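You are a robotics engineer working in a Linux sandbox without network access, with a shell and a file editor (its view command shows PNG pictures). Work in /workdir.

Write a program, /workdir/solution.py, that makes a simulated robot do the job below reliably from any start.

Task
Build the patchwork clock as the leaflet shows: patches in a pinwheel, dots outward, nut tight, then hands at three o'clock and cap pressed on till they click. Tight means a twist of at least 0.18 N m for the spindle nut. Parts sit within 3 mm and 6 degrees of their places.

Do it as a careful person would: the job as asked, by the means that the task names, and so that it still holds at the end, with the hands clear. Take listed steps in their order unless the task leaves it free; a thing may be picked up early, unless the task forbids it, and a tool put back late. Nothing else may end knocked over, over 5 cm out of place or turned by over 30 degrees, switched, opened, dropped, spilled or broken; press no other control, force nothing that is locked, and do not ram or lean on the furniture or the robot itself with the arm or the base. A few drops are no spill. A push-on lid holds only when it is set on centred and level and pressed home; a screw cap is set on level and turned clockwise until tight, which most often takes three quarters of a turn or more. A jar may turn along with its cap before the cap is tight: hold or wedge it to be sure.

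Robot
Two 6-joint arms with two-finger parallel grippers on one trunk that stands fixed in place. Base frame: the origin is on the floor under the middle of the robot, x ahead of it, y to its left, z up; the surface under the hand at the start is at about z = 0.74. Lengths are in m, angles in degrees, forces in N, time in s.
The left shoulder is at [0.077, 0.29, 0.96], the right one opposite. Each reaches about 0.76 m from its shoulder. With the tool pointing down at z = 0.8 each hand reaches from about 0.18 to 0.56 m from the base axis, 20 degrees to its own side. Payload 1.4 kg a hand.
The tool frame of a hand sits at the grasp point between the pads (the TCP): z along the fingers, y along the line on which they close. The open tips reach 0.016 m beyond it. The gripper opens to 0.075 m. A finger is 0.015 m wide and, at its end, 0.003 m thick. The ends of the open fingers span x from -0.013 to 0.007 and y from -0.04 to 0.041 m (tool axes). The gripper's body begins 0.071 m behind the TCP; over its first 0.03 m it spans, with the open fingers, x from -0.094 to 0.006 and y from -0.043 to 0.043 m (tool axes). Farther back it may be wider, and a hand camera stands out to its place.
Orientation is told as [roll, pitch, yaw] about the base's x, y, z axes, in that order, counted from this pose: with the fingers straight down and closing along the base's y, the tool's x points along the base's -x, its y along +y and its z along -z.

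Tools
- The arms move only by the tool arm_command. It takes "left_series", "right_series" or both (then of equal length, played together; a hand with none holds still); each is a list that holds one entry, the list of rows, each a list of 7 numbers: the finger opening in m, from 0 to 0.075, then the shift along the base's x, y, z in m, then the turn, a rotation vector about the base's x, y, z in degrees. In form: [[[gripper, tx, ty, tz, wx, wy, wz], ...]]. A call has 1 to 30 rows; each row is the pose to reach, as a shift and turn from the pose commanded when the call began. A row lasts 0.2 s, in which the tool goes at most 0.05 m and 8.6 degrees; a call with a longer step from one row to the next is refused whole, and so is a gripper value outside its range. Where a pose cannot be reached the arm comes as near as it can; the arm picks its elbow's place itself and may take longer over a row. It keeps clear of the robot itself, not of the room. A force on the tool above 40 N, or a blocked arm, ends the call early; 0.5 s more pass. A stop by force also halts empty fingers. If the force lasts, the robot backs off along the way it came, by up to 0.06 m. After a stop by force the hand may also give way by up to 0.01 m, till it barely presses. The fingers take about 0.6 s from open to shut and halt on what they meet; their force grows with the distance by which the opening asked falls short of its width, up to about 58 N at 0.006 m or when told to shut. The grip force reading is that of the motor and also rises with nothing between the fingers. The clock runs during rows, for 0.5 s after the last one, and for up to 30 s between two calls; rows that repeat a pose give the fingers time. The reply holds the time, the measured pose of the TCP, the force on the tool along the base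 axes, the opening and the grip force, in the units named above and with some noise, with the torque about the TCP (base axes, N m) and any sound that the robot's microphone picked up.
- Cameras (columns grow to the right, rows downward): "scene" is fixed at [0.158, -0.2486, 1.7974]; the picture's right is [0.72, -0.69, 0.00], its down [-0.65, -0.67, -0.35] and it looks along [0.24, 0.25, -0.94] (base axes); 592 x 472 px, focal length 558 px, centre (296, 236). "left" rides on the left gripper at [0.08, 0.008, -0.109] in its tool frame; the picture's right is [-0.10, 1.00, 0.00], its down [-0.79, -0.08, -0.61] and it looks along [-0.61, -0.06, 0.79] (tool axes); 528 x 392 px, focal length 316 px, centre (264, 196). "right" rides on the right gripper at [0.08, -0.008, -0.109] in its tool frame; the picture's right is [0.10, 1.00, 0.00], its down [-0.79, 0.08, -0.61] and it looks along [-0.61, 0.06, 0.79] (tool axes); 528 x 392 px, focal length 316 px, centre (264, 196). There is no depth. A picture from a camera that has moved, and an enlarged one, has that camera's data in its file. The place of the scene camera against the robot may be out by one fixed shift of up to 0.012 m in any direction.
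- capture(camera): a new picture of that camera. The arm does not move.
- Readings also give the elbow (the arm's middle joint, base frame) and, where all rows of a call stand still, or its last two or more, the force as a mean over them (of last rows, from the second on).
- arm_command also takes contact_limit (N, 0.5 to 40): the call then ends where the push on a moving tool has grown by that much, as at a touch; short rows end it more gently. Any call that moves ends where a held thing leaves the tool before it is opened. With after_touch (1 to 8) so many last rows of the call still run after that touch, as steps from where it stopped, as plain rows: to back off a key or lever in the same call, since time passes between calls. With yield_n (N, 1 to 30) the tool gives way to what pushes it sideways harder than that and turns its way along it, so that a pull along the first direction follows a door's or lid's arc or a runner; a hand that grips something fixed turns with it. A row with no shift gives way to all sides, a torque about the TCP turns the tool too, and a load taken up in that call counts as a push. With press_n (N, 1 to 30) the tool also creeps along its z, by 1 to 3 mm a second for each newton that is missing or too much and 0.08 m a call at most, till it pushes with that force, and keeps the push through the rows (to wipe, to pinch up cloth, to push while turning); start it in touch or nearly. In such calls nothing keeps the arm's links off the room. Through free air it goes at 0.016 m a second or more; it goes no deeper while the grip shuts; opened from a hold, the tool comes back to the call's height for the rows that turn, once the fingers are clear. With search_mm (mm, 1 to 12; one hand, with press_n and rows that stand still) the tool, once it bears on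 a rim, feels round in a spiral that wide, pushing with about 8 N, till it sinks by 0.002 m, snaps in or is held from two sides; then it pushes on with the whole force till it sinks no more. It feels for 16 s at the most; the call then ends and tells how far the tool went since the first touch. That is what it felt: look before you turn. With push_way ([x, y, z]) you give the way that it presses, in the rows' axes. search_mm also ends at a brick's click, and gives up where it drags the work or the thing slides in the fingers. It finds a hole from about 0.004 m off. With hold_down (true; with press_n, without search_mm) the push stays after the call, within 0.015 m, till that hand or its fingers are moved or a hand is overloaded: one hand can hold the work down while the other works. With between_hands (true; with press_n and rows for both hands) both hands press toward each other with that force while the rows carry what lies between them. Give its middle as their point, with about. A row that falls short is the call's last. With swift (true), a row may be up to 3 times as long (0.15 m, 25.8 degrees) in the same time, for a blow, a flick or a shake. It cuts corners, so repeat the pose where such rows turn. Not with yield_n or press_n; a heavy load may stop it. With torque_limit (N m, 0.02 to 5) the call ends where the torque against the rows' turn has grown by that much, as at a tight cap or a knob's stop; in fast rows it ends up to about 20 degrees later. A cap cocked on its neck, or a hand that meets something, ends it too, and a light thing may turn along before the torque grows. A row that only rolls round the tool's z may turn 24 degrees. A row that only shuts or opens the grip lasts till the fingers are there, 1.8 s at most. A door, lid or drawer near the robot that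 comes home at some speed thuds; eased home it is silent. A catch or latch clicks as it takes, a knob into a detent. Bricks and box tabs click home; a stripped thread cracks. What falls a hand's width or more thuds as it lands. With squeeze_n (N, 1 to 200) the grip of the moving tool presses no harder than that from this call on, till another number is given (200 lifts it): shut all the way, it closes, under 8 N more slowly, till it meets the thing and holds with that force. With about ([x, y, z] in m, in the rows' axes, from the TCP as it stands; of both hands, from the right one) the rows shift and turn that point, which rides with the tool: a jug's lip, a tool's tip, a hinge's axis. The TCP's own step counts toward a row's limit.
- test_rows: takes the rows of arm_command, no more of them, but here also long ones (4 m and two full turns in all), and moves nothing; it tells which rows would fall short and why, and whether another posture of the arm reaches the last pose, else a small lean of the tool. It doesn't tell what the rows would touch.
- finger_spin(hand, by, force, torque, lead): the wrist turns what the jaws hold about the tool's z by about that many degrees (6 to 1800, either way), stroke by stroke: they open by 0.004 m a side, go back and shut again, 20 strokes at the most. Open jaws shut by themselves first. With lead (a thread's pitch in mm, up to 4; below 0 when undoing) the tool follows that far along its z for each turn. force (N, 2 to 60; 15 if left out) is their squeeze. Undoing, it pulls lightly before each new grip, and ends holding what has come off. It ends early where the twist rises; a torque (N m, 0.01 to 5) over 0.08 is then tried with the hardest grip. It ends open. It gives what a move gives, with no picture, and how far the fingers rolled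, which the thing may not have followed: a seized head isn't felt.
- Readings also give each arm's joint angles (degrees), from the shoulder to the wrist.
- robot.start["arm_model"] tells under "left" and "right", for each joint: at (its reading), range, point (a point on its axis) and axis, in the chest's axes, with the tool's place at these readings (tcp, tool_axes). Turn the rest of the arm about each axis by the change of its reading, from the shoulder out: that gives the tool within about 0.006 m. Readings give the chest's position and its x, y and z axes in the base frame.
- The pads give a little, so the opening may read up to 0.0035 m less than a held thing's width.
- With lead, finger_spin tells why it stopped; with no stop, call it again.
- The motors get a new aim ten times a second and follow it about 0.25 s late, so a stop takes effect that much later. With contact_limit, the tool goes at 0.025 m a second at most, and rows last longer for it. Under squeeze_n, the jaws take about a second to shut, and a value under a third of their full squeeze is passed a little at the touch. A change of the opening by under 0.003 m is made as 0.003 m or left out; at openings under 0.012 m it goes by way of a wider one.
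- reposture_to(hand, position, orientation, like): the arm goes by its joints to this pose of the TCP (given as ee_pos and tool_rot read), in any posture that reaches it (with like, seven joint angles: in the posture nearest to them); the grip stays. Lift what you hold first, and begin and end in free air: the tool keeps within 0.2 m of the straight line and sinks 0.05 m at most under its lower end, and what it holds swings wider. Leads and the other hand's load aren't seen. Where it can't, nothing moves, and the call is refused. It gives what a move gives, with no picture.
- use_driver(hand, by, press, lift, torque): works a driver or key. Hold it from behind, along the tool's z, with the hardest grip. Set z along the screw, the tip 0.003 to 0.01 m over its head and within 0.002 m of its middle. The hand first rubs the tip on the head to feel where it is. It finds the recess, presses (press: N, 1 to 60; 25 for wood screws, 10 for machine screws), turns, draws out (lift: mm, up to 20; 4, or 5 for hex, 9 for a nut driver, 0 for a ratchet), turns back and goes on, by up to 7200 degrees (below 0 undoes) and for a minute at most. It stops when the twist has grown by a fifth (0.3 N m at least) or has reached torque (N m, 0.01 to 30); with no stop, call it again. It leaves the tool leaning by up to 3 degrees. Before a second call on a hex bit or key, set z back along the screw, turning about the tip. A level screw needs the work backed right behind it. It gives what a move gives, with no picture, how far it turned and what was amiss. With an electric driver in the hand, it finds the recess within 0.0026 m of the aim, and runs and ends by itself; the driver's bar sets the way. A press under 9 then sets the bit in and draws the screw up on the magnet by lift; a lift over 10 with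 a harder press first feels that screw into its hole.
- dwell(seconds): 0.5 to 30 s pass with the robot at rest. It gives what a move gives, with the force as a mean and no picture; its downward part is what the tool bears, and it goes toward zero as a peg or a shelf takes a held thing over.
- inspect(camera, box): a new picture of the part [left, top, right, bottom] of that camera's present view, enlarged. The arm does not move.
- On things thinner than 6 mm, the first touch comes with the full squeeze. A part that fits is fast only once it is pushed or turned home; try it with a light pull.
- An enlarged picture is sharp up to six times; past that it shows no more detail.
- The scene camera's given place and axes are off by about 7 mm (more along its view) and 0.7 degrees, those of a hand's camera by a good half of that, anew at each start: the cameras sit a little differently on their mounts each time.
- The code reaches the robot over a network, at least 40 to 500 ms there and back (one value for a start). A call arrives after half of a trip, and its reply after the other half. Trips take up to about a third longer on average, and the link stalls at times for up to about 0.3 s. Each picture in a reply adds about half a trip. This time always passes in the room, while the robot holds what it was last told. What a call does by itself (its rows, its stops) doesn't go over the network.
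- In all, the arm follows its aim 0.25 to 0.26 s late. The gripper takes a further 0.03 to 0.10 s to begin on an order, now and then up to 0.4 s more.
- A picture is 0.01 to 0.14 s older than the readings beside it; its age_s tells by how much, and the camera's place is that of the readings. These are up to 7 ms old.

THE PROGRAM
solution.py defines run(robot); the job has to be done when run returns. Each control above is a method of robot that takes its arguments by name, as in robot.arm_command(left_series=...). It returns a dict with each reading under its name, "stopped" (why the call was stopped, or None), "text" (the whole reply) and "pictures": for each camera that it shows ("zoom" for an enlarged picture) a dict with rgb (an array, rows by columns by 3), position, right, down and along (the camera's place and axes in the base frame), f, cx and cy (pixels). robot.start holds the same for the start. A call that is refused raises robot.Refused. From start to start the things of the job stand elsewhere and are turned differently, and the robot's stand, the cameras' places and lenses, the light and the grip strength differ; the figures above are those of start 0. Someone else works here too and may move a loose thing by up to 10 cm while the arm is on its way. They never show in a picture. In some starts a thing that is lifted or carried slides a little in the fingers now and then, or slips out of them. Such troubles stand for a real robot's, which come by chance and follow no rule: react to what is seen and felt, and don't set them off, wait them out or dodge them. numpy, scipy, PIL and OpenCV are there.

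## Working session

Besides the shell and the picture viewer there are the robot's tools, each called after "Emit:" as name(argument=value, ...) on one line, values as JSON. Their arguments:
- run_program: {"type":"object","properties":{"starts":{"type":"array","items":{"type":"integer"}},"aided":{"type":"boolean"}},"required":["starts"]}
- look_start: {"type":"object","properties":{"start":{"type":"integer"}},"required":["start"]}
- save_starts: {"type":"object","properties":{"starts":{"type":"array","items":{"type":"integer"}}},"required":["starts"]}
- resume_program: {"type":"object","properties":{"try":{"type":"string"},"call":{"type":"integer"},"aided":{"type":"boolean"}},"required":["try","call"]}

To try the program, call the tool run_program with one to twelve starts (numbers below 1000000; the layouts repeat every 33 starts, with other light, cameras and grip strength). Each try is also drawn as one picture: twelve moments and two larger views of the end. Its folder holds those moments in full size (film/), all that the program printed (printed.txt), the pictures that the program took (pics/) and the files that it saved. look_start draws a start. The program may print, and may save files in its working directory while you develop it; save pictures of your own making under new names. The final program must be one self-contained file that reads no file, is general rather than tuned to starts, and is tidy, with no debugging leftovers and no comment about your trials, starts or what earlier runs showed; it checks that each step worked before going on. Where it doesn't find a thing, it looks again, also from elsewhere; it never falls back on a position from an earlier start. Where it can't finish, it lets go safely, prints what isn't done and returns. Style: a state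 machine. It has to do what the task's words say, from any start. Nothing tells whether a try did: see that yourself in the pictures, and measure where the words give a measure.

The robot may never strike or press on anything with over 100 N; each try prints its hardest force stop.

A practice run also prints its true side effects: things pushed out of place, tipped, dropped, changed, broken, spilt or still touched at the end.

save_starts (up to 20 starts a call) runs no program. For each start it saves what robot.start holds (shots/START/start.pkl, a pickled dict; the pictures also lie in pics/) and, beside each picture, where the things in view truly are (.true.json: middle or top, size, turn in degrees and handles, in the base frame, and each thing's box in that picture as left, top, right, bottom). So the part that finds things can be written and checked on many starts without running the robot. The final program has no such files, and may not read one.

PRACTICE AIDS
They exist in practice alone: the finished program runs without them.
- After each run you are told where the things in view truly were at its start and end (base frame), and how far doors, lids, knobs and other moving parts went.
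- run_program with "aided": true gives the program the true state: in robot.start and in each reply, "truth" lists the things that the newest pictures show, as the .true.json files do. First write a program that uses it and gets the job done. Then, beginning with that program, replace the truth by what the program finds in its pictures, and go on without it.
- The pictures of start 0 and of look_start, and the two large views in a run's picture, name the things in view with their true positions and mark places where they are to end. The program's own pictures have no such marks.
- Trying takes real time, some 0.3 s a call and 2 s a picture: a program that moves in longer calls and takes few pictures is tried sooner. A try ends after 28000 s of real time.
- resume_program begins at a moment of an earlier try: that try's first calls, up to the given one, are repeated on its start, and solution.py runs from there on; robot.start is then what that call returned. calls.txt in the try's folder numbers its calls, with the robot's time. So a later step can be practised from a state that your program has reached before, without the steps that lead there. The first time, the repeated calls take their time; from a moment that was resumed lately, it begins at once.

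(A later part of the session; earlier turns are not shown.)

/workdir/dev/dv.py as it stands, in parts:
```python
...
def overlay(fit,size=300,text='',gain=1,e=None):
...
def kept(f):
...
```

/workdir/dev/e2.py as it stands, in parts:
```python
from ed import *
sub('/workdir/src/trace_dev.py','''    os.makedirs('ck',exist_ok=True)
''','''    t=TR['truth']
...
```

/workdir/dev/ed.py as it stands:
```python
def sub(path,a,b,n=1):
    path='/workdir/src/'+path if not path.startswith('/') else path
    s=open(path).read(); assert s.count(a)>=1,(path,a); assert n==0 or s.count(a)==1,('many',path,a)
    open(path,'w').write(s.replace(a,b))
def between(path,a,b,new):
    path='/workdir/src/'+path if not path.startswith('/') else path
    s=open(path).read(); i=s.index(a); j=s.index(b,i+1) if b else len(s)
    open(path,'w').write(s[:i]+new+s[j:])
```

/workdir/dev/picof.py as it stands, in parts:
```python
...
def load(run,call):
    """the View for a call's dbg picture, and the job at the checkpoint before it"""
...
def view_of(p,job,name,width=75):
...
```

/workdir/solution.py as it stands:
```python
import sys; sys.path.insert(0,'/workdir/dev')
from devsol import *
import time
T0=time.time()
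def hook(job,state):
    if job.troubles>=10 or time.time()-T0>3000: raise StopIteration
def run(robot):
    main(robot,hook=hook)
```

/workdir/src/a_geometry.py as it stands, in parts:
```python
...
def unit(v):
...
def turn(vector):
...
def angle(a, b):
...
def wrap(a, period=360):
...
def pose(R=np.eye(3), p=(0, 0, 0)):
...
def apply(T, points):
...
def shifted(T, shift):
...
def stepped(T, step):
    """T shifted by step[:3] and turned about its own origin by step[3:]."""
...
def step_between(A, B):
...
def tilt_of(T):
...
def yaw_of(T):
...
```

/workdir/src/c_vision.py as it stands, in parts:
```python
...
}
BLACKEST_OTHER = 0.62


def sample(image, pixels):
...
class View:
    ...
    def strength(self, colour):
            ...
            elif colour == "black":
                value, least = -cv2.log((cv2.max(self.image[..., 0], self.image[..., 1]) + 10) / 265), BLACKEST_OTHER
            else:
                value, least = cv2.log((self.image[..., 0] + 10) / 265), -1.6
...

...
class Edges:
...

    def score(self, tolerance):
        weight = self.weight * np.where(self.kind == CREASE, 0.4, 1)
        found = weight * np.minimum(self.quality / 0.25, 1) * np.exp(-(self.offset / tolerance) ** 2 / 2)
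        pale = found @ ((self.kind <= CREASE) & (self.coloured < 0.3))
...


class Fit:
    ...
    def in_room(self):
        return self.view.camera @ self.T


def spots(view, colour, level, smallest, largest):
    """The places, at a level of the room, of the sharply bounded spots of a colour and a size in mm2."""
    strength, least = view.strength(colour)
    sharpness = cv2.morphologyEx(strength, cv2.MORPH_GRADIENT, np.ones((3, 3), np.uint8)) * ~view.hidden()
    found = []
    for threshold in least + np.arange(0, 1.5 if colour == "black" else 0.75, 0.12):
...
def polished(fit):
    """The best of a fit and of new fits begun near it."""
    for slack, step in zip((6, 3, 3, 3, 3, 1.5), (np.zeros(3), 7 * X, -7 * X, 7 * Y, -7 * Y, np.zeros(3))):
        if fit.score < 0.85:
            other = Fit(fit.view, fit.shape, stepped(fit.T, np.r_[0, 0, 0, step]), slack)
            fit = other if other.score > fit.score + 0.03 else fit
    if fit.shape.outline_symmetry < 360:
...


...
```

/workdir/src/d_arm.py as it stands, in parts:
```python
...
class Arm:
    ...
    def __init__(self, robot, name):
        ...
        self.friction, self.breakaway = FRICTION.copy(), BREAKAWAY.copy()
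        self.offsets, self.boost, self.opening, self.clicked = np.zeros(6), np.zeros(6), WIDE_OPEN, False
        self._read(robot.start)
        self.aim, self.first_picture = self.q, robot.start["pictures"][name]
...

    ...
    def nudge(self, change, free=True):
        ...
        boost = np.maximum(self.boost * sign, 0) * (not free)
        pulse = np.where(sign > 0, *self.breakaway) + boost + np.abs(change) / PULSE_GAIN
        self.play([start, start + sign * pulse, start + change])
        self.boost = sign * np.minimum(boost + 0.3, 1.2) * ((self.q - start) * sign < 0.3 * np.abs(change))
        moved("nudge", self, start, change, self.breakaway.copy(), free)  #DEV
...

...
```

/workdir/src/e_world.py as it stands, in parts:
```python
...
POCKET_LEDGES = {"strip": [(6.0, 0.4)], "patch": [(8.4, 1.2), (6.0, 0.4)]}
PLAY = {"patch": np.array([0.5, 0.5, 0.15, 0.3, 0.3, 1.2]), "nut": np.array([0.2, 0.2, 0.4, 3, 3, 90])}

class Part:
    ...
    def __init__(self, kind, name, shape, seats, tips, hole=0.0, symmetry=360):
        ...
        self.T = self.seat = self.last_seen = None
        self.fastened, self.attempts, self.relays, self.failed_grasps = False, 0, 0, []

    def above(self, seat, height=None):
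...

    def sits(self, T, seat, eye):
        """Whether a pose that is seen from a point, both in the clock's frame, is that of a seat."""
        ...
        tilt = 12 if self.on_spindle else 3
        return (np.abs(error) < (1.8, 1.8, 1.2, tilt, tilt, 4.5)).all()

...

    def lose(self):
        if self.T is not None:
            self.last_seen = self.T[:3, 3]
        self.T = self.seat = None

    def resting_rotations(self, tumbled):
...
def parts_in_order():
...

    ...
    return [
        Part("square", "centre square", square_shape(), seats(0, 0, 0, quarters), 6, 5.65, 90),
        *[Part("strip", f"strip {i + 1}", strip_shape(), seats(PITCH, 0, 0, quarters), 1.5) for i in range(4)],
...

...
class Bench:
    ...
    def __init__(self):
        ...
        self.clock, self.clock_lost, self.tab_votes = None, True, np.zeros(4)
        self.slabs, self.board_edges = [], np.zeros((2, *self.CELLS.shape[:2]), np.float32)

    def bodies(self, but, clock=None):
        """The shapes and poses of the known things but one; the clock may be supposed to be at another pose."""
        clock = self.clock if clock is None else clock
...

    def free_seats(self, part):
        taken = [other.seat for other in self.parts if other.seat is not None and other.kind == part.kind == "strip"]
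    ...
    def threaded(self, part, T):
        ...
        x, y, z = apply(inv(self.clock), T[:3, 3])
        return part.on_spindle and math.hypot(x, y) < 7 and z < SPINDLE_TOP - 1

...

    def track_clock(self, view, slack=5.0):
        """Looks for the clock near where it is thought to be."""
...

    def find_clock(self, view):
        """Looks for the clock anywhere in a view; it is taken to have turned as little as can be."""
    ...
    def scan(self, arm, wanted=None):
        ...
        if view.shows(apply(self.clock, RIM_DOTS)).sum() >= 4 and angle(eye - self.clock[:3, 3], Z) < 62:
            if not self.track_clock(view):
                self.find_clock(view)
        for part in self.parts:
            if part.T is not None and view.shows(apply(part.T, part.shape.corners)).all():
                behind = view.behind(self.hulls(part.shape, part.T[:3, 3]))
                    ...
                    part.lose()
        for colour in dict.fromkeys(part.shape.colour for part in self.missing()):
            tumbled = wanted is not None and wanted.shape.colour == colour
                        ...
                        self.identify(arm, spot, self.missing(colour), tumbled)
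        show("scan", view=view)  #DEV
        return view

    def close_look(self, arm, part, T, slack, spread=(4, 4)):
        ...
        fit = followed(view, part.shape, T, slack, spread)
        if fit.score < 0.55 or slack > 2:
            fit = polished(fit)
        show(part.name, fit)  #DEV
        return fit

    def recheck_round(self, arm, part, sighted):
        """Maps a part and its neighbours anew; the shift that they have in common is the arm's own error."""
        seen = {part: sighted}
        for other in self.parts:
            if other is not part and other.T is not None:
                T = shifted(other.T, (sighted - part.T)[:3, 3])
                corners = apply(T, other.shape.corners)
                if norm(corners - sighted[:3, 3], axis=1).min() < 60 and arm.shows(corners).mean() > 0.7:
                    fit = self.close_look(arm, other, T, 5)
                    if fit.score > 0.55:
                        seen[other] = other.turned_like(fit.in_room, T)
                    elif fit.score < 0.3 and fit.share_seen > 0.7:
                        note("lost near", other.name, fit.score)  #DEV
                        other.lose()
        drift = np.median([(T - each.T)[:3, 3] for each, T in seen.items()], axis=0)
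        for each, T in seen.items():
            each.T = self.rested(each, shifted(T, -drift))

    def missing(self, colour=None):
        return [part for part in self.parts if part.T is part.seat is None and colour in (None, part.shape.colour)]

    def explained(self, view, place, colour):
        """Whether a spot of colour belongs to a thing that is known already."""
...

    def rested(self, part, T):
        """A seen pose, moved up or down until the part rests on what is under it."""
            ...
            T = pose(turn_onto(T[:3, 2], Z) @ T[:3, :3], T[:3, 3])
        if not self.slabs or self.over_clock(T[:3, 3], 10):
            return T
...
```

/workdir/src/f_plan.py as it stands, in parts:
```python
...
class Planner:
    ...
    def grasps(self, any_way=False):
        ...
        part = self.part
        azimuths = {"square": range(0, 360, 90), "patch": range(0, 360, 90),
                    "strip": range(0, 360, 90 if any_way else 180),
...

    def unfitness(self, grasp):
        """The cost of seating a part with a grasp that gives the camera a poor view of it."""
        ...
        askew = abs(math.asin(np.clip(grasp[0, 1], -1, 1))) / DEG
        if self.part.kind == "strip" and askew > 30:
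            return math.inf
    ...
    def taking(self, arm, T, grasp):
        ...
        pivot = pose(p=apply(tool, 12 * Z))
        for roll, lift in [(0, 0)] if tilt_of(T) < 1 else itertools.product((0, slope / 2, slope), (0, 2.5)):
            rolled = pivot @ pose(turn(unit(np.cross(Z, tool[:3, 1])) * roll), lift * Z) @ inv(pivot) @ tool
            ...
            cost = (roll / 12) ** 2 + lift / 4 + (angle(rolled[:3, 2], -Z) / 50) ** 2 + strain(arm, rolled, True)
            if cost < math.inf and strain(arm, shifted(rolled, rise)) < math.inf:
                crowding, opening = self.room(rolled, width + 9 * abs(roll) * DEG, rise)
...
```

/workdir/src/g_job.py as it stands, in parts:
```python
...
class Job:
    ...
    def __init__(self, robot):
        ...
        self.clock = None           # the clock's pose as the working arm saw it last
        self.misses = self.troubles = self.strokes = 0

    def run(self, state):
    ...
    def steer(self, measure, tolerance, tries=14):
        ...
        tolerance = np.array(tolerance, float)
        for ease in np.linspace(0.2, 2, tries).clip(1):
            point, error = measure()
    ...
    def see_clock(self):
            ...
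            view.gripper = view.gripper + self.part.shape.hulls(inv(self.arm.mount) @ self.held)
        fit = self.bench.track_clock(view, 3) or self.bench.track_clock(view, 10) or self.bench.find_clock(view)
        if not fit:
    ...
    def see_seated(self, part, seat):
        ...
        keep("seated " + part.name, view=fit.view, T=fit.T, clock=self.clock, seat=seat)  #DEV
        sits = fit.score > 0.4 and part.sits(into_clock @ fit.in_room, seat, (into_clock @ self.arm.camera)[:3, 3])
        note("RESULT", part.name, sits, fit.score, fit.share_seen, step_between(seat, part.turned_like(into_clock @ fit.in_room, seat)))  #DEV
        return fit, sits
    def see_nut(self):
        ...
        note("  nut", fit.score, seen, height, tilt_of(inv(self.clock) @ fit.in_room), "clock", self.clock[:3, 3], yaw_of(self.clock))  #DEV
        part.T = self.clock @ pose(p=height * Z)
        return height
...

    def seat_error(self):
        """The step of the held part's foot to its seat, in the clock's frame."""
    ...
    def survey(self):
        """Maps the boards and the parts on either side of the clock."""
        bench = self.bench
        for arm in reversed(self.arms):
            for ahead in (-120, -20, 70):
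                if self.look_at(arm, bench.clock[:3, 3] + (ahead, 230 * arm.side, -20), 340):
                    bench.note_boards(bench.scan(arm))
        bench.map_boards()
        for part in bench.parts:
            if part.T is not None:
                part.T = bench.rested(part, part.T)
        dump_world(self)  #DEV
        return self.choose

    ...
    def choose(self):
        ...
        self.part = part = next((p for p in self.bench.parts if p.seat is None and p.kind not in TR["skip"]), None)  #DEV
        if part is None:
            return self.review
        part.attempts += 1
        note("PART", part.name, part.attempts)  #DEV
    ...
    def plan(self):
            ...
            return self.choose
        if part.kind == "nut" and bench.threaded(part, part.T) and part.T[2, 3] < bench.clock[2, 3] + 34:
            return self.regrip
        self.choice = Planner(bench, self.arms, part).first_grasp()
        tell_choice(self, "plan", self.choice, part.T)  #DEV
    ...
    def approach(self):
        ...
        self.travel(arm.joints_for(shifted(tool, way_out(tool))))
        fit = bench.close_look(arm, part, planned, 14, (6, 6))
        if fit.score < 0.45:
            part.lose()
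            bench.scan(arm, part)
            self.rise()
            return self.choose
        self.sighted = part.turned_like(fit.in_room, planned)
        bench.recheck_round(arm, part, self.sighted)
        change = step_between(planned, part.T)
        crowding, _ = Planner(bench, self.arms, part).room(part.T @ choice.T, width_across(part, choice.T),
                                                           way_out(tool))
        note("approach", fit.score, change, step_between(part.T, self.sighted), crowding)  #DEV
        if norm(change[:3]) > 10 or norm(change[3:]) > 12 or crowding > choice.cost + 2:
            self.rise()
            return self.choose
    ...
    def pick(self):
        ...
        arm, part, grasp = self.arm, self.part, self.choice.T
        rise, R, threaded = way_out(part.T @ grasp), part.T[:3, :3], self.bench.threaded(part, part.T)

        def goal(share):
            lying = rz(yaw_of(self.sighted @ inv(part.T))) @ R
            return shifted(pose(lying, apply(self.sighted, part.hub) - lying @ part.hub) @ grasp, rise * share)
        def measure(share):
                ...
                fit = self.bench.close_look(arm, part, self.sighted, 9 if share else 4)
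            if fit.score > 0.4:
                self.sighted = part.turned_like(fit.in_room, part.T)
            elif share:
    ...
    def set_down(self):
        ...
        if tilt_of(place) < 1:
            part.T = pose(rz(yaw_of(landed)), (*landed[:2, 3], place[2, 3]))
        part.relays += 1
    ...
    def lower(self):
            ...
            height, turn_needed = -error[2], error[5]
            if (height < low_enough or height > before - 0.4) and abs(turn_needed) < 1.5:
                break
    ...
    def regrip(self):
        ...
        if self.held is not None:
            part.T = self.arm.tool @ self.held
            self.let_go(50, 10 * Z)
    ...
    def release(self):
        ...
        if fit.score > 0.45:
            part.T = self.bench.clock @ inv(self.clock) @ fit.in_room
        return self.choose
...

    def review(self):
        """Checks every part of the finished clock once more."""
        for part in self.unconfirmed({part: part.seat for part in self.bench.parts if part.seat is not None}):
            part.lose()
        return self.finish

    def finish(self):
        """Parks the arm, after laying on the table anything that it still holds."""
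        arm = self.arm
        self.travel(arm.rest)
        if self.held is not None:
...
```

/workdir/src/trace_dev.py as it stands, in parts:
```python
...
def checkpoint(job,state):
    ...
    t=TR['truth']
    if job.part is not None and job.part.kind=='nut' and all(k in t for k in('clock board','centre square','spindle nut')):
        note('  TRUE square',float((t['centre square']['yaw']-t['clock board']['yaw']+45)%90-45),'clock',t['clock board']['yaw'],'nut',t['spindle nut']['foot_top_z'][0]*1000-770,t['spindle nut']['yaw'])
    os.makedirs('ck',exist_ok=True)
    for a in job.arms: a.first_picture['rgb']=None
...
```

View /workdir/dev/m1.png

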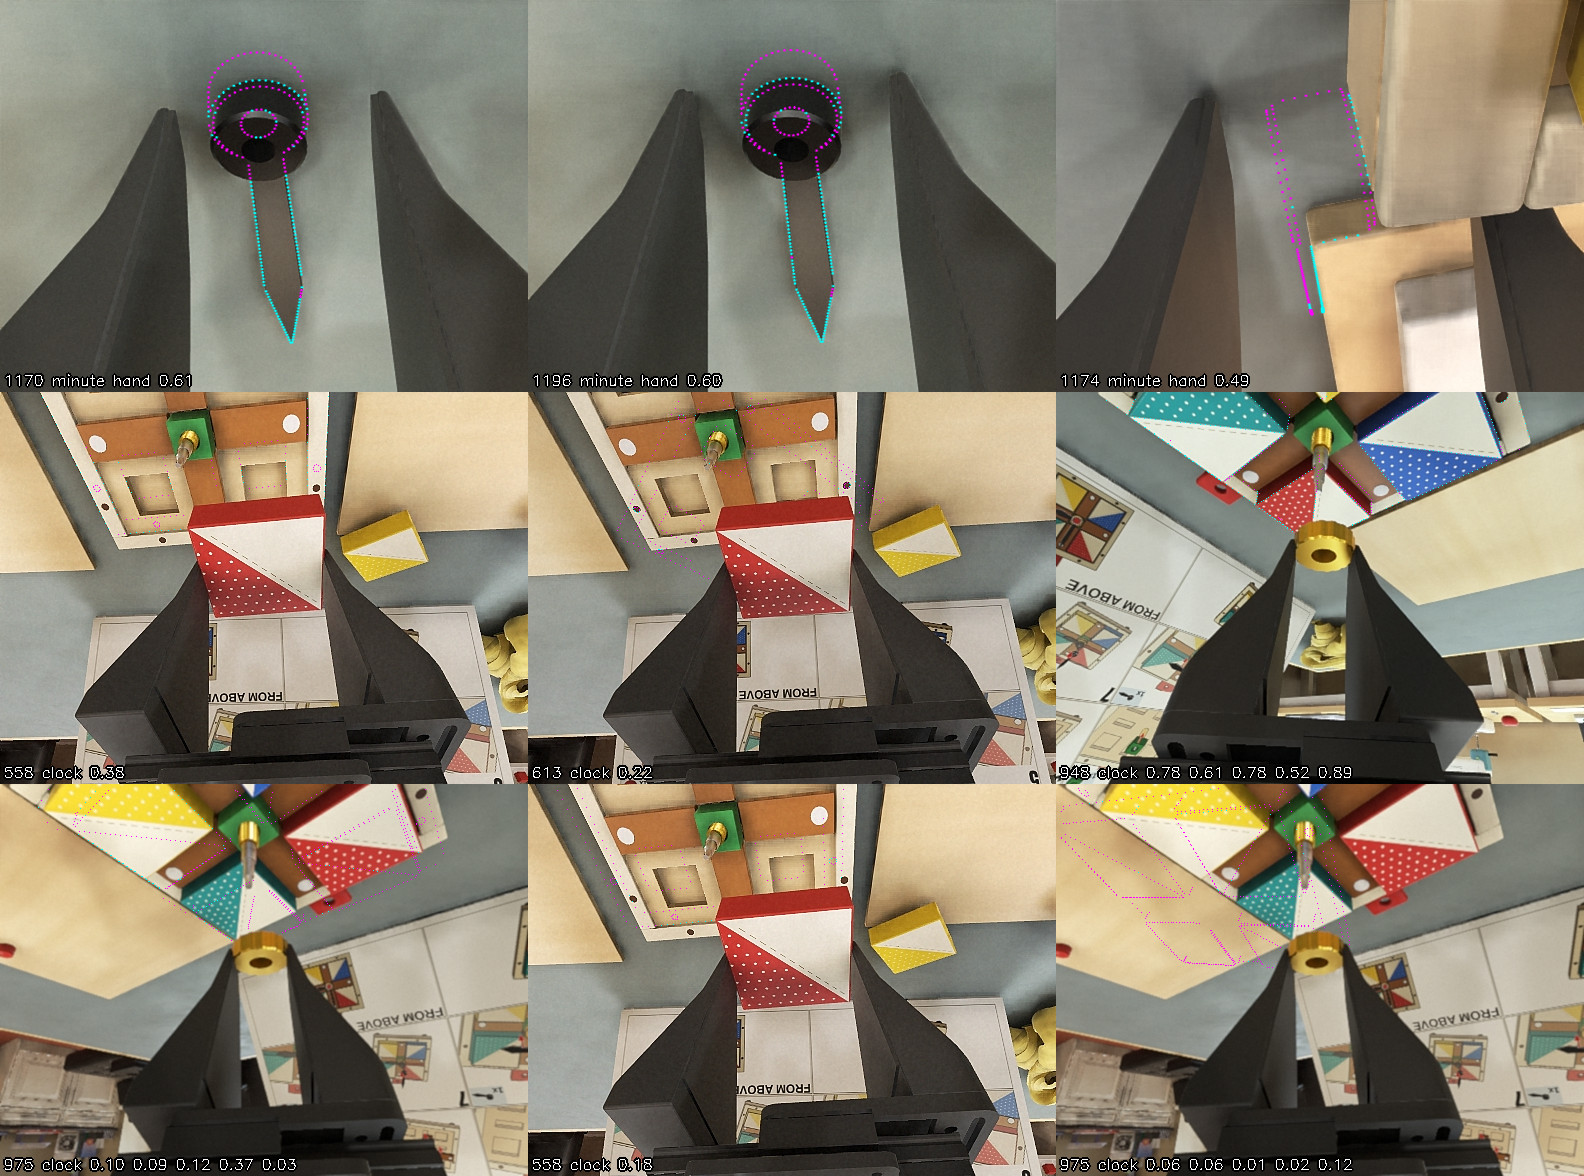

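```bash
cd /workdir; cp -r src dev/src_028; cd dev; cat cp2.py; python3 cp2.py | head -40; sed -n 75,159p ../src/a_geometry.py
```

```text
from mv import *
import glob,os,itertools
for d in sorted(glob.glob(f'/workdir/runs/{sys.argv[1]}_*')):
    M=[m for m in moves(os.path.basename(d)) if m[1]=='nudge' and abs(m[4][2])<.025];eps=[]
    for m in M:
        if eps and m[0]-eps[-1][-1][0]<8: eps[-1].append(m)
        else: eps.append([m])
    for e in eps:
        s=np.array([m[5][2]-m[3][2] for m in e])
        if (abs(s)>.4).sum()>=2: print(d.split('start')[1],e[0][0],e[0][2][0],e[0][3].round(0),' '.join(f"{'+' if m[4][1]>.025 else '-' if m[4][1]<-.025 else 'o'}{x:+.1f}" for m,x in zip(e,s))[:100])


def inv(T):
    return pose(T[:3, :3].T, -T[:3, :3].T @ T[:3, 3])


def apply(T, points):
    return np.asarray(points) @ T[:3, :3].T + T[:3, 3]


def shifted(T, shift):
    return pose(T[:3, :3], T[:3, 3] + shift)


def stepped(T, step):
    """T shifted by step[:3] and turned about its own origin by step[3:]."""
    return pose(turn(step[3:]) @ T[:3, :3], T[:3, 3] + step[:3])


def step_between(A, B):
    return np.r_[B[:3, 3] - A[:3, 3], turn_vector(B[:3, :3] @ A[:3, :3].T)]


def tilt_of(T):
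    return angle(T[:3, 2], Z)


def yaw_of(T):
    return math.atan2(T[1, 0] - T[0, 1], T[0, 0] + T[1, 1]) / DEG


def levelled(T):
    return pose(rz(yaw_of(T)), T[:3, 3])


def rectangle(half_x, half_y, x=0.0, y=0.0):
    return np.array([(1, 1), (-1, 1), (-1, -1), (1, -1)]) * (half_x, half_y) + (x, y)


def circle(radius, count=20, x=0.0, y=0.0):
    a = (np.arange(count) + 0.5) * 2 * math.pi / count
    return np.c_[np.cos(a), np.sin(a)] * radius + (x, y)


def at_height(outline, z):
    return np.c_[outline, np.full(len(outline), float(z))]


class Hull:
    """A convex body."""

    def __init__(self, corners, planes=None, black=False):
        self.corners, self.black = np.asarray(corners, float), black
        if planes is None:
            planes = np.unique(ConvexHull(self.corners).equations.round(5), axis=0)
        self.planes = planes

    @classmethod
    def prism(cls, outline, bottom, top, black=False):
        return cls(np.r_[at_height(outline, bottom), at_height(outline, top)], black=black)

    def moved(self, T):
        return Hull(apply(T, self.corners), self.planes @ inv(T), self.black)

    def distance(self, points):
        """A lower bound of each point's distance, negative inside."""
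        return (points @ self.planes[:, :3].T + self.planes[:, 3]).max(-1)

    def entry(self, rays, margin=0.0):
        """How far from the origin each unit ray enters the body; infinite for a miss."""
        slope = rays @ self.planes[:, :3].T
        reach = (margin - self.planes[:, 3]) / np.where(np.abs(slope) < 1e-9, 1e-9, slope)
        enter = np.where(slope < 0, reach, 0).max(1)
        leave = np.where(slope >= 0, reach, np.inf).min(1)
        return np.where(enter < leave, enter, np.inf)


def first_hit(hulls, rays, margin=0.0):
    hit = np.full(len(rays), np.inf)
    for hull in hulls:
        hit = np.minimum(hit, hull.entry(rays, margin))
    return hit


from trace_dev import *  #DEVTraceback (most recent call last):
  File "/workdir/dev/cp2.py", line 3, in <module>
    for d in sorted(glob.glob(f'/workdir/runs/{sys.argv[1]}_*')):
                                               ~~~~~~~~^^^
IndexError: list index out of range
```

```bash
cd /workdir/dev; python3 cp2.py 028 | head -50
```

```text
10 324 r [11. 71. 41. 65. -1. -9.] -+0.0 --0.0 -+0.7 --0.2 +-0.0 ++0.0 +-1.5 --0.1 -+0.0
11 1292 r [41. 58. 46. 61.  3.  3.] o+0.0 ++0.1 o-0.2 -+0.0 o+0.1 o+0.0 ++0.3 o-0.0 o-0.0 +-0.5 -+0.2 -+0.4 -+0.2
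12 1143 l [-53.  79.  28.  52. -38. -61.] o+1.4 -+2.9
12 1170 l [-58.  71.  41.  41. -18. -34.] -+0.9 ++0.2 +-0.1 ++0.2 ++0.1 ++0.4 +-0.9 ++0.3 +-0.8 ++0.0 ++0.0 +-0.2 +-1.8 ++0.2
15 255 r [  4.  60.  59.  41.  -1. -10.] o-0.0 ++0.1 +-0.1 -+0.8 -+0.2 -+0.2 ++0.5 +-0.1
15 313 r [ 20.  67.  47.  38. -15. -32.] o-0.0 ++0.5 ++0.5 o+0.0
16 272 r [  4.  65.  50.  39. -10. -33.] o+0.0 ++0.0 ++0.0 -+1.0 o+0.4 -+0.8 -+0.6 o+0.3
16 655 l [-1. 60. 54. 56.  9. 49.] ++0.0 o-0.0 o+0.3 +-0.9 +-0.0 --0.2 -+1.2 --0.2 --1.1 --0.7 --0.1 --0.7 +-2.7 --1.7 +-0.8
16 788 r [33. 65. 32. 66.  2. -8.] o+0.6 -+0.7 +-0.7 o+2.1 ++0.4
16 816 r [34. 65. 40. 68. 17. 76.] -+0.0 -+1.6 -+0.5 ++0.9 -+0.0 --0.2 -+1.1 -+0.4 --0.0 --0.1
16 848 r [34. 64. 43. 65. 17. 71.] --0.0 --0.0 --0.9 +-1.1 o-1.1 ++0.1 +-0.0 ++0.0
16 876 r [34. 64. 42. 66. 17. 71.] +-0.1 --0.9 +-0.4 +-2.5 o-0.6 +-1.8 +-0.9 +-0.2 ++1.4 -+0.5
16 924 r [34. 65. 42. 67. 17. 76.] -+0.4 -+0.9 -+2.2 -+3.1 -+1.3 -+1.0 -+0.1 -+0.0 -+0.0 -+0.3
16 956 r [34. 64. 41. 67. 17. 76.] ++0.2 ++0.1 +-0.1 +-0.4 o-0.3 ++0.6
16 996 r [34. 65. 39. 70. 17. 86.] +-0.1 -+2.3 -+0.2 -+0.8 -+1.7 -+0.7 --0.0 -+0.3 -+1.0 -+0.1 -+0.3 -+0.0 +-0.4
16 1032 r [34. 64. 45. 63. 17. 70.] -+1.8 -+1.4 -+0.2 -+0.5 -+0.3 -+0.5 -+0.2 o+0.4 -+0.6 --0.6 +-1.1 +-0.0 ++0.0
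17 733 l [ 9. 63. 51. 67. 12. 73.] -+0.0 +-0.0 -+0.4 -+0.6 -+0.7 -+0.2
24 150 r [20. 69. 41. 48. 17. 44.] o-0.0 o+0.5 -+0.4 -+0.2 -+1.2 o+0.1 o-0.1
24 1252 l [-31.  64.  44.  60.  18.  59.] +-0.0 -+0.0 --0.9 +-1.0 +-0.1
9 279 r [36. 65. 43. 66. 16. 56.] o-0.0 +-0.1 o-0.8 o+0.1 o+0.2 ++0.1 o-0.0 o+0.1 ++0.3 o-0.4 +-0.2 o-0.5 o+0.0 o+0.1 o+0.2 o-0.2 o+0.
```

```bash
cd /workdir/dev; cat > p1.py <<'E'
from ed import *
# arm
sub('d_arm.py','''        self.offsets, self.boost, self.opening, self.clicked = np.zeros(6), np.zeros(6), WIDE_OPEN, False
''','''        self.offsets, self.boost, self.bracing = np.zeros(6), np.zeros(6), {-1: 0.0, 0: 0.0, 1: 0.0}
        self.opening, self.clicked = WIDE_OPEN, False
''')
sub('d_arm.py','''        pulse = np.where(sign > 0, *self.breakaway) + boost + np.abs(change) / PULSE_GAIN
        self.play([start, start + sign * pulse, start + change])
''','''        pulse = sign * (np.where(sign > 0, *self.breakaway) + boost + np.abs(change) / PULSE_GAIN)
        # A jerk of the shoulder shakes a stretched elbow loose, unless that is braced against it.
        pulse[2] += self.bracing[sign[1]]
        self.play([start, start + pulse, start + change])
        if not sign[2]:
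            self.bracing[sign[1]] = np.clip(pulse[2] - 0.4 * np.clip(self.q[2] - start[2], -1.2, 1.2), -1, 1)
''')
# vision
sub('c_vision.py','''                value, least = -cv2.log((cv2.max(self.image[..., 0], self.image[..., 1]) + 10) / 265), BLACKEST_OTHER
''','''                red, green, blue = cv2.split(cv2.log((self.image + 10) / 265))
                lightest = np.maximum(red, green)
                tint = np.maximum(lightest, blue) - np.minimum(np.minimum(red, green), blue)
                value, least = -lightest * np.clip((MOST_TINT - tint) / 0.4, 0.2, 1), BLACKEST_OTHER
''')
sub('c_vision.py','BLACKEST_OTHER = 0.62\n','BLACKEST_OTHER = 0.62\nMOST_TINT = 1.0\n')
sub('c_vision.py','''    def score(self, tolerance):
        weight = self.weight * np.where(self.kind == CREASE, 0.4, 1)
''','''    def score(self, tolerance, among=True):
        weight = among * self.weight * np.where(self.kind == CREASE, 0.4, 1)
''')
sub('c_vision.py','''        return self.view.camera @ self.T

''','''        return self.view.camera @ self.T

    @property
    def body_score(self):
        """The score without the blade of a hand, which any dark line can feign."""
        return self.edges.score(1.5 * self.noise, self.shape.pieces[-1].moved(self.T).distance(self.edges.points) < 1)

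''')
between('c_vision.py','    for slack, step in zip((6, 3, 3, 3, 3, 1.5)','            fit = other if','''    upward, tilts = fit.T[:3, 2], [(3, np.r_[0, 0, 0, 7 * axis]) for axis in (X, -X, Y, -Y)]
    shifts = [(4, np.r_[shift * upward, 0, 0, 0]) for shift in (6, -6)]
    for slack, step in [(6, np.zeros(6)), *shifts, *tilts, (1.5, np.zeros(6))]:
        if fit.score < 0.85:
            other = Fit(fit.view, fit.shape, stepped(fit.T, step), slack)
''')
E
python3 p1.py; cat > t1.py <<'E'
from picof import *
import c_vision
ims=[]
# tint statistics of true hands
for f in sorted(glob.glob('/workdir/runs/02[78]_*/keep/*seated*hand*.pkl'))[::2]:
    d=kept(f);v=d['view'];part=parts_in_order()[10 if 'hour' in f else 11]
    m=np.zeros(v.rgb.shape[:2],np.uint8)
    for p in part.shape.pieces: v.paint(m,apply(d['T'],p.corners),1)
    m=cv2.erode(m,np.ones((5,5),np.uint8))>0;L=np.log(v.image+10)[m];t=L.max(1)-L.min(1)
    s=[]
    for mt in (9,1.0,0.85):
        c_vision.MOST_TINT=mt;v._strengths={};ft=Fit(v,part.shape,d['T'],3);s+=[ft.score,ft.body_score]
    print(f.split('/')[3],f.split('/')[-1][:18],np.percentile(t,[50,90]) if len(t) else '',np.array(s),round(ft.share_seen,2))
E
python3 t1.py
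```

```text
027_start13 0666_seated-hour-h [0.28 0.52] [0.86 0.77 0.83 0.7  0.77 0.59] 0.91
027_start13 0804_seated-hour-h [0.09 0.4 ] [0.82 0.65 0.88 0.8  0.89 0.84] 0.74
027_start13 0809_seated-hour-h [0.11 0.4 ] [0.73 0.55 0.84 0.79 0.84 0.78] 0.72
027_start13 0813_seated-hour-h [0.23 0.39] [0.76 0.45 0.86 0.72 0.86 0.72] 0.75
027_start18 0587_seated-hour-h [0.18 0.39] [0.81 0.84 0.78 0.78 0.74 0.7 ] 0.92
027_start24 1024_seated-minute [0.14 0.31] [0.75 0.46 0.76 0.46 0.75 0.46] 0.94
027_start9 0582_seated-hour-h [0.12 0.5 ] [0.78 0.55 0.93 0.87 0.85 0.7 ] 0.9
027_start9 0738_seated-hour-h [0.13 0.47] [0.79 0.57 0.88 0.77 0.83 0.66] 0.75
027_start9 0743_seated-hour-h [0.08 0.44] [0.8  0.65 0.87 0.79 0.8  0.6 ] 0.73
027_start9 0747_seated-minute [0.42 1.39] [0.78 0.53 0.78 0.53 0.78 0.53] 0.73
027_start9 0754_seated-minute [0.24 1.22] [0.81 0.46 0.79 0.4  0.8  0.42] 0.76
028_start10 1040_seated-minute [0.08 0.33] [0.82 0.46 0.83 0.47 0.82 0.47] 0.95
028_start10 1111_seated-minute [0.13 1.39] [0.86 0.25 0.85 0.19 0.84 0.34] 0.56
028_start11 1131_seated-hour-h [0.2  0.48] [0.84 0.75 0.84 0.75 0.82 0.71] 0.88
028_start11 1350_seated-hour-h [0.07 0.45] [0.75 0.58 0.82 0.8  0.88 0.89] 0.75
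028_start12 1013_seated-hour-h [0.17 0.45] [0.8  0.73 0.82 0.76 0.8  0.7 ] 0.87
028_start13 1252_seated-minute [0.13 0.37] [0.85 0.54 0.85 0.54 0.9  0.69] 0.88
028_start13 1322_seated-minute [0.14 1.43] [0.94 0.85 0.93 0.8  0.93 0.79] 0.81
028_start15 1208_seated-minute [0.08 0.31] [0.82 0.5  0.81 0.46 0.81 0.49] 0.94
028_start15 1277_seated-minute [0.15 1.43] [0.76 0.59 0.82 0.74 0.83 0.67] 0.76
028_start17 1270_seated-minute [0.14 0.34] [0.92 0.8  0.91 0.76 0.9  0.73] 0.88
028_start17 1352_seated-minute [0.21 1.39] [0.93 0.82 0.92 0.81 0.92 0.79] 0.81
028_start18 1180_seated-minute [0.08 0.19] [0.59 0.55 0.64 0.55 0.7  0.56] 0.72
028_start18 1282_seated-minute [0.15 1.27] [0.77 0.48 0.77 0.45 0.74 0.42] 0.73
028_start24 1415_seated-minute [0.13 0.3 ] [0.77 0.43 0.79 0.44 0.79 0.44] 0.93
028_start24 1488_seated-minute [0.08 1.29] [0.6  0.5  0.89 0.8  0.88 0.79] 0.81
028_start9 1343_seated-minute [0.03 0.37] [0.81 0.48 0.82 0.49 0.81 0.43] 0.95
028_start9 1422_seated-minute [0.16 1.41] [0.94 0.83 0.93 0.78 0.93 0.76] 0.81
```

```bash
cd /workdir/dev; cat > p2.py <<'E'
from ed import *
W='e_world.py'
sub(W,'''PLAY = {''','''SURE = 0.8  # the score from which a sighting is not doubted
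PLAY = {''')
sub(W,'''        self.fastened, self.attempts, self.relays, self.failed_grasps = False, 0, 0, []
''','''        self.belief, self.fastened, self.attempts, self.relays, self.failed_grasps = 0.0, False, 0, 0, []
''')
sub(W,'''    def lose(self):
        if self.T is not None:
            self.last_seen = self.T[:3, 3]
        self.T = self.seat = None
''','''    def lies_at(self, T, belief=1.0):
        self.T, self.seat, self.belief = T, None, belief

    def lose(self):
        if self.T is not None:
            self.last_seen = self.T[:3, 3]
        self.lies_at(None, 0.0)
''')
sub(W,'seats(0, 0, 0, quarters), 6, 5.65, 90)','seats(0, 0, 0, range(1, 360, 90)), 10, 5.65, 90)')
sub(W,'''np.float32)

    def bodies''','''np.float32)
        self.false_alarms = []

    def bodies''')
sub(W,'''    def free_seats(''','''    def on_leaflet(self, point):
        """Whether a thing that seems to lie at a point is one of the leaflet's pictures."""
        x, y, _ = point - (self.slabs[0].T + self.slabs[1].T)[:3, 3] / 2
        return x > 175 and abs(y) < 250

    def free_seats(''')
sub(W,'math.hypot(x, y) < 7 and','math.hypot(x, y) < part.body[:, 0].max() - 1 and')
between(W,'    def track_clock(','    def find_clock','''    def track_clock(self, view):
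        """Looks for the clock where it is thought to be, then on wider and wider rings round that place."""
        for radius, count, slack in ((0, 1, 3), (8, 6, 5), (17, 12, 5)):
            fit = self.adopt_clock([self.clock_fit(view, shifted(self.clock, shift), slack)
                                    for shift in at_height(circle(radius, count), 0)])
            if fit:
                return fit
        return None

''')
between(W,'            if not self.track_clock(view):','        for part in self.parts:\n            if part.T is not None and view','''            self.find_clock(view) or self.track_clock(view)
''')
between(W,'        for colour in dict.fromkeys(part.shape.colour for part in self.missing()):','        show("scan"','''        for colour in dict.fromkeys(part.shape.colour for part in self.sought()):
            tumbled = wanted is not None and wanted.shape.colour == colour
            area = np.prod(np.ptp(self.sought(colour)[0].shape.corners, axis=0)[:2])
            places = [place for place in spots(view, colour, TABLE + 14, 0.07 * area, 2.5 * area)
                      if on_bench(place) and not self.on_leaflet(place) and not self.explained(view, place, colour)]
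            for place in places[:6]:
                raised = eye + (place - eye) * (CLOCK_FLOOR + 22 - eye[2]) / (place[2] - eye[2])
                for spot in [raised] * int(self.over_clock(raised, 10)) + [place]:
                    if self.sought(colour) and not self.explained(view, spot, colour):
                        self.identify(arm, spot, self.sought(colour), tumbled)
''')
sub(W,'''        show("scan", view=view)  #DEV
        return view
''','''        show("scan", view=view)  #DEV
''')
between(W,'    def missing(','    def explained','''    def sought(self, colour=None):
        """The parts that are missing or in doubt, the most doubtful first."""
        return sorted((part for part in self.parts if part.seat is None and part.belief < SURE
                       and colour in (None, part.shape.colour)), key=lambda part: part.belief)

''')
between(W,'''                    fit = polished(fit)
                    height =''','    def rested(','''                    fit = polished(fit)
                    found.append((self.credit(part, fit) - 0.05 * lean, fit, part))
                    note("identify", part.name, lean, fit.score, fit.body_score, fit.share_seen, found[-1][0], fit.in_room[:3, 3], tilt_of(fit.in_room))  #DEV
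        belief, fit, part = max(found, key=lambda entry: entry[0], default=(0, None, None))
        show("identify " + candidates[0].name, *[fit] if fit else [], view=view)  #DEV
        if belief > 0.5 and belief > part.belief + 0.08:
            keep("identify " + part.name, view=fit.view, T=fit.T, belief=belief)  #DEV
            part.lies_at(self.rested(part, part.upright(fit.in_room)), belief)

    def credit(self, part, fit):
        """A fit's score, lessened by what speaks against the part lying so."""
        T, place = fit.in_room, fit.in_room[:3, 3]
        height = apply(T, part.shape.corners)[:, 2].min() - TABLE
        highest = 62 + 25 * self.threaded(part, T) if self.over_clock(place, 10) else 22
        edge_on = part.kind == "nut" and abs(unit(fit.T[:3, 3]) @ fit.T[:3, 2]) < 0.2
        if fit.share_seen < 0.7 or not -14 < height < highest or edge_on or self.on_leaflet(place):
            return 0.0
        alarms = sum(kind == part.kind and norm((place - other)[:2]) < 25 for kind, other in self.false_alarms)
        return min(fit.score, fit.body_score + 0.2) - 0.1 * min(alarms, 2)

    def doubt(self, part):
        """Drops a part from the map, and notes that its place may have been a false alarm."""
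        self.false_alarms.append((part.kind, part.T[:3, 3]))
        part.lose()

''')
sub(W,'        if not self.slabs or self.over_clock(T[:3, 3], 10):','        if self.over_clock(T[:3, 3], 10):')
E
python3 p2.py; cat > t2.py <<'E'
from picof import *
ims=[]
for run,call,name in (('028_start9',558,'left'),('028_start9',613,'left'),('028_start24',975,'left')):
    p,job=load(run,call);arm=job.arm;v=view_of(p,job,name,arm.width);v.gripper=v.gripper+job.part.shape.hulls(inv(arm.mount)@job.held)
    c0=job.bench.clock.copy()
    for sh in ((0,0,0),(8,0,0),(0,8,0),(-8,-8,0)):
        job.bench.clock=shifted(c0,sh);t=time.time();f=job.bench.track_clock(v);print(run,call,f and (round(f.score,2),step_between(c0,f.in_room)),round(time.time()-t,2))
p,job=load('028_start11',1170);v=view_of(p,job,'left',31.7);part=job.part
f=followed(v,part.shape,job.sighted,2);g=polished(f);ims+=[overlay(f,300,f'{f.body_score:.2f}'),overlay(g,300,f'{g.body_score:.2f}')]
cv2.imwrite('m1.png',np.hstack(ims)[...,::-1])
E
python3 t2.py
```

```text
028_start9 558 (np.float64(0.93), array([13.76,  6.94,  0.82, -0.02, -0.6 ,  0.72])) 0.52
028_start9 558 (np.float64(0.93), array([13.73,  6.9 ,  0.86,  0.05, -0.62,  0.75])) 0.19
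028_start9 558 (np.float64(0.93), array([13.79,  6.95,  0.79, -0.05, -0.59,  0.71])) 0.53
028_start9 558 None 0.53
028_start9 613 (np.float64(0.93), array([13.75,  8.27, -0.98, -0.07, -0.46,  0.6 ])) 0.74
028_start9 613 (np.float64(0.92), array([13.74,  8.29, -1.  , -0.09, -0.48,  0.59])) 0.21
028_start9 613 (np.float64(0.93), array([13.73,  8.27, -0.96, -0.05, -0.47,  0.61])) 0.19
028_start9 613 None 0.55
028_start24 975 (np.float64(0.77), array([-14.69,   3.94,  -1.32,  -0.81,  -0.31,   0.61])) 3.36
028_start24 975 (np.float64(0.76), array([-14.54,   3.79,  -1.83,  -0.27,  -0.29,   0.83])) 3.39
028_start24 975 (np.float64(0.8), array([-14.55,   3.87,  -1.78,  -0.32,  -0.18,   0.76])) 3.5
028_start24 975 (np.float64(0.79), array([-14.45,   3.77,  -1.86,  -0.43,  -0.43,   0.83])) 1.24
```

View /workdir/dev/m1.png

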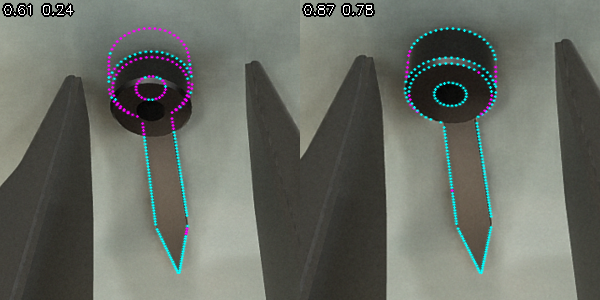

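```bash
cd /workdir/dev; cat > p3.py <<'E'
from ed import *
W='e_world.py';J='g_job.py';P='f_plan.py'
between(W,'    def track_clock(','    def find_clock','''    def track_clock(self, view):
        """Looks for the clock where it is thought to be, then anywhere, then on rings round that place."""
        def on_ring(radius, count, slack=5):
            return self.adopt_clock([self.clock_fit(view, shifted(self.clock, shift), slack)
                                     for shift in at_height(circle(radius, count), 0)])

        return on_ring(0, 1, 3) or self.find_clock(view) or on_ring(8, 6) or on_ring(17, 12) or on_ring(26, 18)

''')
sub(W,'self.find_clock(view) or self.track_clock(view)','self.track_clock(view)')
sub(W,'if fit.score < 0.55 or slack > 2:','if fit.score < 0.55 or fit.body_score < 0.3 or slack > 2:')
sub(W,'''            each.T = self.rested(each, shifted(T, -drift))''','''            each.T = self.rested(each, shifted(T, -drift))''')
sub(J,'self.bench.track_clock(view, 3) or self.bench.track_clock(view, 10) or self.bench.find_clock(view)','self.bench.track_clock(view)')
sub(J,'np.linspace(0.2, 2, tries).clip(1)','np.linspace(-0.6, 3.3, tries).clip(1)')
between(J,'''        bench = self.bench
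        for arm in reversed(self.arms):''','        dump_world','''        bench = self.bench
        looks = [(arm, bench.clock[:3, 3] + (ahead, 230 * arm.side, -20))
                 for arm in self.arms for ahead in (-20, -120, 70)]
        for arm, target in reversed(looks):
            if self.look_at(arm, target, 340):
                bench.note_boards(arm.look())
        bench.map_boards()
        for arm, target in looks:
            if self.look_at(arm, target, 320):
                bench.scan(arm)
''')
between(J,'''        if part.kind == "nut" and bench.threaded(part, part.T) and''','        self.choice = Planner(bench, self.arms, part).first_grasp()','''        if part.kind == "nut" and bench.threaded(part, part.T) and part.T[2, 3] < bench.clock[2, 3] + 36:
            return self.regrip
''')
sub(J,'''            part.lose()
            raise Trouble(f"there is no way''','''            bench.doubt(part)
            raise Trouble(f"there is no way''')
between(J,'''        fit = bench.close_look(arm, part, planned, 14, (6, 6))''','        change = step_between(planned, part.T)','''        fit = bench.close_look(arm, part, planned, 14, (6, 6))
        if fit.score < 0.45 or fit.body_score < 0.3:
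            bench.doubt(part)
            bench.scan(arm, part)
            self.rise()
            return self.choose
        self.sighted, threaded = part.turned_like(fit.in_room, planned), bench.threaded(part, planned)
        if bench.over_clock(planned[:3, 3]):
            self.see_clock()
            part.lies_at(bench.rested(part, self.as_mapped(self.sighted)))
        else:
            bench.recheck_round(arm, part, self.sighted)
''')
sub(J,'''        if norm(change[:3]) > 10 or norm(change[3:]) > 12 or crowding > choice.cost + 2:
''','''        moved_off = norm(change[:3]) > 10 or norm(change[3:]) > 12 or threaded != bench.threaded(part, part.T)
        if moved_off or crowding > choice.cost + 2:
''')
sub(J,'''    def seat_error(self):''','''    def as_mapped(self, T):
        """A pose that is seen on the clock, freed of the arm's own error."""
        return self.bench.clock @ inv(self.clock) @ T

    def seat_error(self):''')
sub(J,'part.T = self.bench.clock @ inv(self.clock) @ fit.in_room','part.lies_at(self.as_mapped(fit.in_room))')
sub(J,'part.T = self.clock @ pose(p=height * Z)','part.lies_at(self.clock @ pose(p=height * Z))')
sub(J,'part.T = self.arm.tool @ self.held','part.lies_at(self.arm.tool @ self.held)')
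sub(J,'part.T = pose(rz(yaw_of(landed)), (*landed[:2, 3], place[2, 3]))','part.lies_at(pose(rz(yaw_of(landed)), (*landed[:2, 3], place[2, 3])))')
sub(J,'''            if fit.score > 0.4:
                self.sighted''','''            if fit.score > 0.4 and norm(apply(fit.in_room, part.hub) - hub) < 14:
                self.sighted''')
sub(J,'''self.bench.threaded(part, part.T)

        def goal''','''self.bench.threaded(part, part.T)
        hub = apply(self.sighted, part.hub)

        def goal''')
# planner: more ways to take a part
between(P,'''        azimuths = {"square"''','    def unfitness','''        step = {"square": 90, "patch": 90, "strip": 90 if any_way else 180}.get(part.kind, 15)
        offsets = (0, -10) if part.kind in ("strip", "patch") and not any_way else (0,)
        for azimuth, pitch, along in itertools.product(range(0, 360, step), PITCHES, offsets):
            over_blade = part.kind == "hand" and abs(wrap(azimuth, 180)) > 30
            grasp = shifted(grasp_pose(part, azimuth, pitch, along), 1.7 * over_blade * Z)
            if any_way:
                yield ((pitch - 6) / 26) ** 2 + 1.5 * over_blade, grasp
            elif not over_blade:
                yield self.unfitness(grasp) - along / 25, grasp

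''')
between(P,'''        for roll, lift in [(0, 0)] if''','''            if cost < math.inf and strain(arm, shifted(rolled''','''        for lift, roll in itertools.product((0, 2.5, 5), (0,) if tilt_of(T) < 1 else (0, slope / 2, slope)):
            rolled = pivot @ pose(turn(unit(np.cross(Z, tool[:3, 1])) * roll), lift * Z) @ inv(pivot) @ tool
            rise = way_out(rolled)
            cost = (roll / 12) ** 2 + lift ** 3 / 20 + (angle(rolled[:3, 2], -Z) / 50) ** 2 + strain(arm, rolled, True)
''')
sub(P,'if cost < math.inf and strain(arm, shifted(rolled','if cost < cheapest(found).cost and strain(arm, shifted(rolled')
sub(P,'''        if self.part.kind == "strip" and askew > 30:''','''        if self.part.kind in ("strip", "hand") and askew > 50:''')
E
python3 p3.py; cat > t3.py <<'E'
from picof import *
for ck in ('1013_plan','1069_plan','1077_plan','1089_plan','1164_plan'):
    job,_=restore(f'/workdir/runs/028_start12/ck/{ck}.pkl',None);part=job.part;part.failed_grasps=[]
    t=time.time();pl=Planner(job.bench,job.arms,part);c=pl.first_grasp()
    print(ck,part.T[:3,3],yaw_of(part.T),c.cost,c.arm and (c.arm.name,c.T[:3,3],yaw_of(c.T@pose(DOWN)),math.atan2(-c.T[2,0],-c.T[2,2])/DEG,c.opening,pl.room(part.T@c.T,16,way_out(part.T@c.T))),round(time.time()-t,1))
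E
python3 t3.py
```

```text
1013_plan [ 351.35 -210.79  740.  ] -120.5225576337406 7.9165103769342915 ('right', array([ 0.51, -0.89, 22.51]), 119.99999999999999, 11.999999999999961, np.float64(31.87820960259772), (1.2426949282141133, 32)) 1.8
1069_plan [ 351.43 -209.04  740.36] -120.49475628372193 7.6589165396444185 ('right', array([ 0.51, -0.89, 22.51]), 119.99999999999999, 12.000000000000014, np.float64(31.87820960259772), (0.9904972698520736, 32)) 1.8
1077_plan [ 350.28 -212.48  740.  ] -120.84684833729949 7.552058613411905 ('right', array([ 1.28, -1.28, 22.74]), 135.0, 17.999999999999936, np.float64(31.9), (1.2434262959284814, 32)) 1.8
1089_plan [ 352.09 -211.1   741.06] -120.5612378766596 6.639225545774535 ('right', array([ 0.13, -0.23, 22.09]), 119.99999999999999, 5.999999999999995, np.float64(31.87820960259772), (0.39601622429904076, 32)) 1.9
1164_plan [ 352.33 -211.33  740.21] -120.42260320108738 7.906716346414281 ('right', array([ 0.51, -0.89, 22.51]), 119.99999999999999, 11.99999999999999, np.float64(31.87820960259772), (1.2379555477258535, 32)) 1.8
```

```bash
cd /workdir/dev; cat > p4.py <<'E'
from ed import *
W='e_world.py';J='g_job.py';P='f_plan.py'
sub(W,'def sits(self, T, seat, eye):','def sits(self, T, seat, eye, most_turn):')
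sub(W,'tilt, tilt, 4.5)','tilt, tilt, most_turn)')
sub(J,'''        sits = fit.score > 0.4 and part.sits(into_clock @ fit.in_room, seat, (into_clock @ self.arm.camera)[:3, 3])
''','''        # The nut drags the square round a little, so until then the square has to be the truer.
        most_turn = 2.5 if part.kind == "square" and not self.strokes else 5
        eye = apply(into_clock, self.arm.camera[:3, 3])
        sits = fit.score > 0.4 and part.sits(into_clock @ fit.in_room, seat, eye, most_turn)
''')
sub(J,'''        if part is None:
            return self.review
''','''        if part is None or part.kind == "nut" and not self.face_checked:
            return self.review
''')
sub(J,'''        self.misses = self.troubles = self.strokes = 0
''','''        self.face_checked = False   # whether all that goes under the nut has been seen in place
        self.misses = self.troubles = self.strokes = 0
''')
between(J,'    def review(self):','    def finish','''    def review(self):
        """Checks every seated part once more, before the nut and at the end; loose ones are seated anew."""
        bench = self.bench
        astray = self.unconfirmed({part: part.seat for part in bench.parts if part.seat is not None})
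        for part in astray:
            part.lies_at(bench.clock @ part.seat)
        self.face_checked = not astray
        return self.choose if self.part else self.finish

''')
sub(J,'abs(turn_needed) < 1.5','abs(turn_needed) < 1.2')
between('trace_dev.py',"    if job.part is not None and job.part.kind=='nut'","    os.makedirs('ck'",'''    if job.bench.parts[0].attempts and all(k in t for k in('clock board','centre square')):
        y=float((t['centre square']['yaw']-t['clock board']['yaw']+45)%90-45)
        if y!=TR.get('sq'): TR['sq']=y;note('  TRUE square',y,'clock',t['clock board']['yaw'],job.part and job.part.name,'before',state.__name__)
''')
E
python3 p4.py; cat > build.py <<'E'
import re,sys
out=[]
for n in 'a_geometry b_shapes c_vision d_arm e_world f_plan g_job'.split():
    out.append('\n'.join(l for l in open(f'/workdir/src/{n}.py').read().split('\n') if not l.rstrip().endswith('#DEV')).strip('\n'))
s='\n\n\n'.join(out)+'\n'
open(sys.argv[1] if len(sys.argv)>1 else '/workdir/solution.py','w').write(s)
compile(s,'s','exec')
for i,l in enumerate(s.split('\n')):
    if len(l)>120: print('long',i+1,l)
print(len(s.split('\n')),'lines')
E
python3 build.py /workdir/dev/built.py; python3 -m pyflakes built.py; cp ../solution.py stub_full.py
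```

```text
2298 lines
python3.13: No module named pyflakes
```

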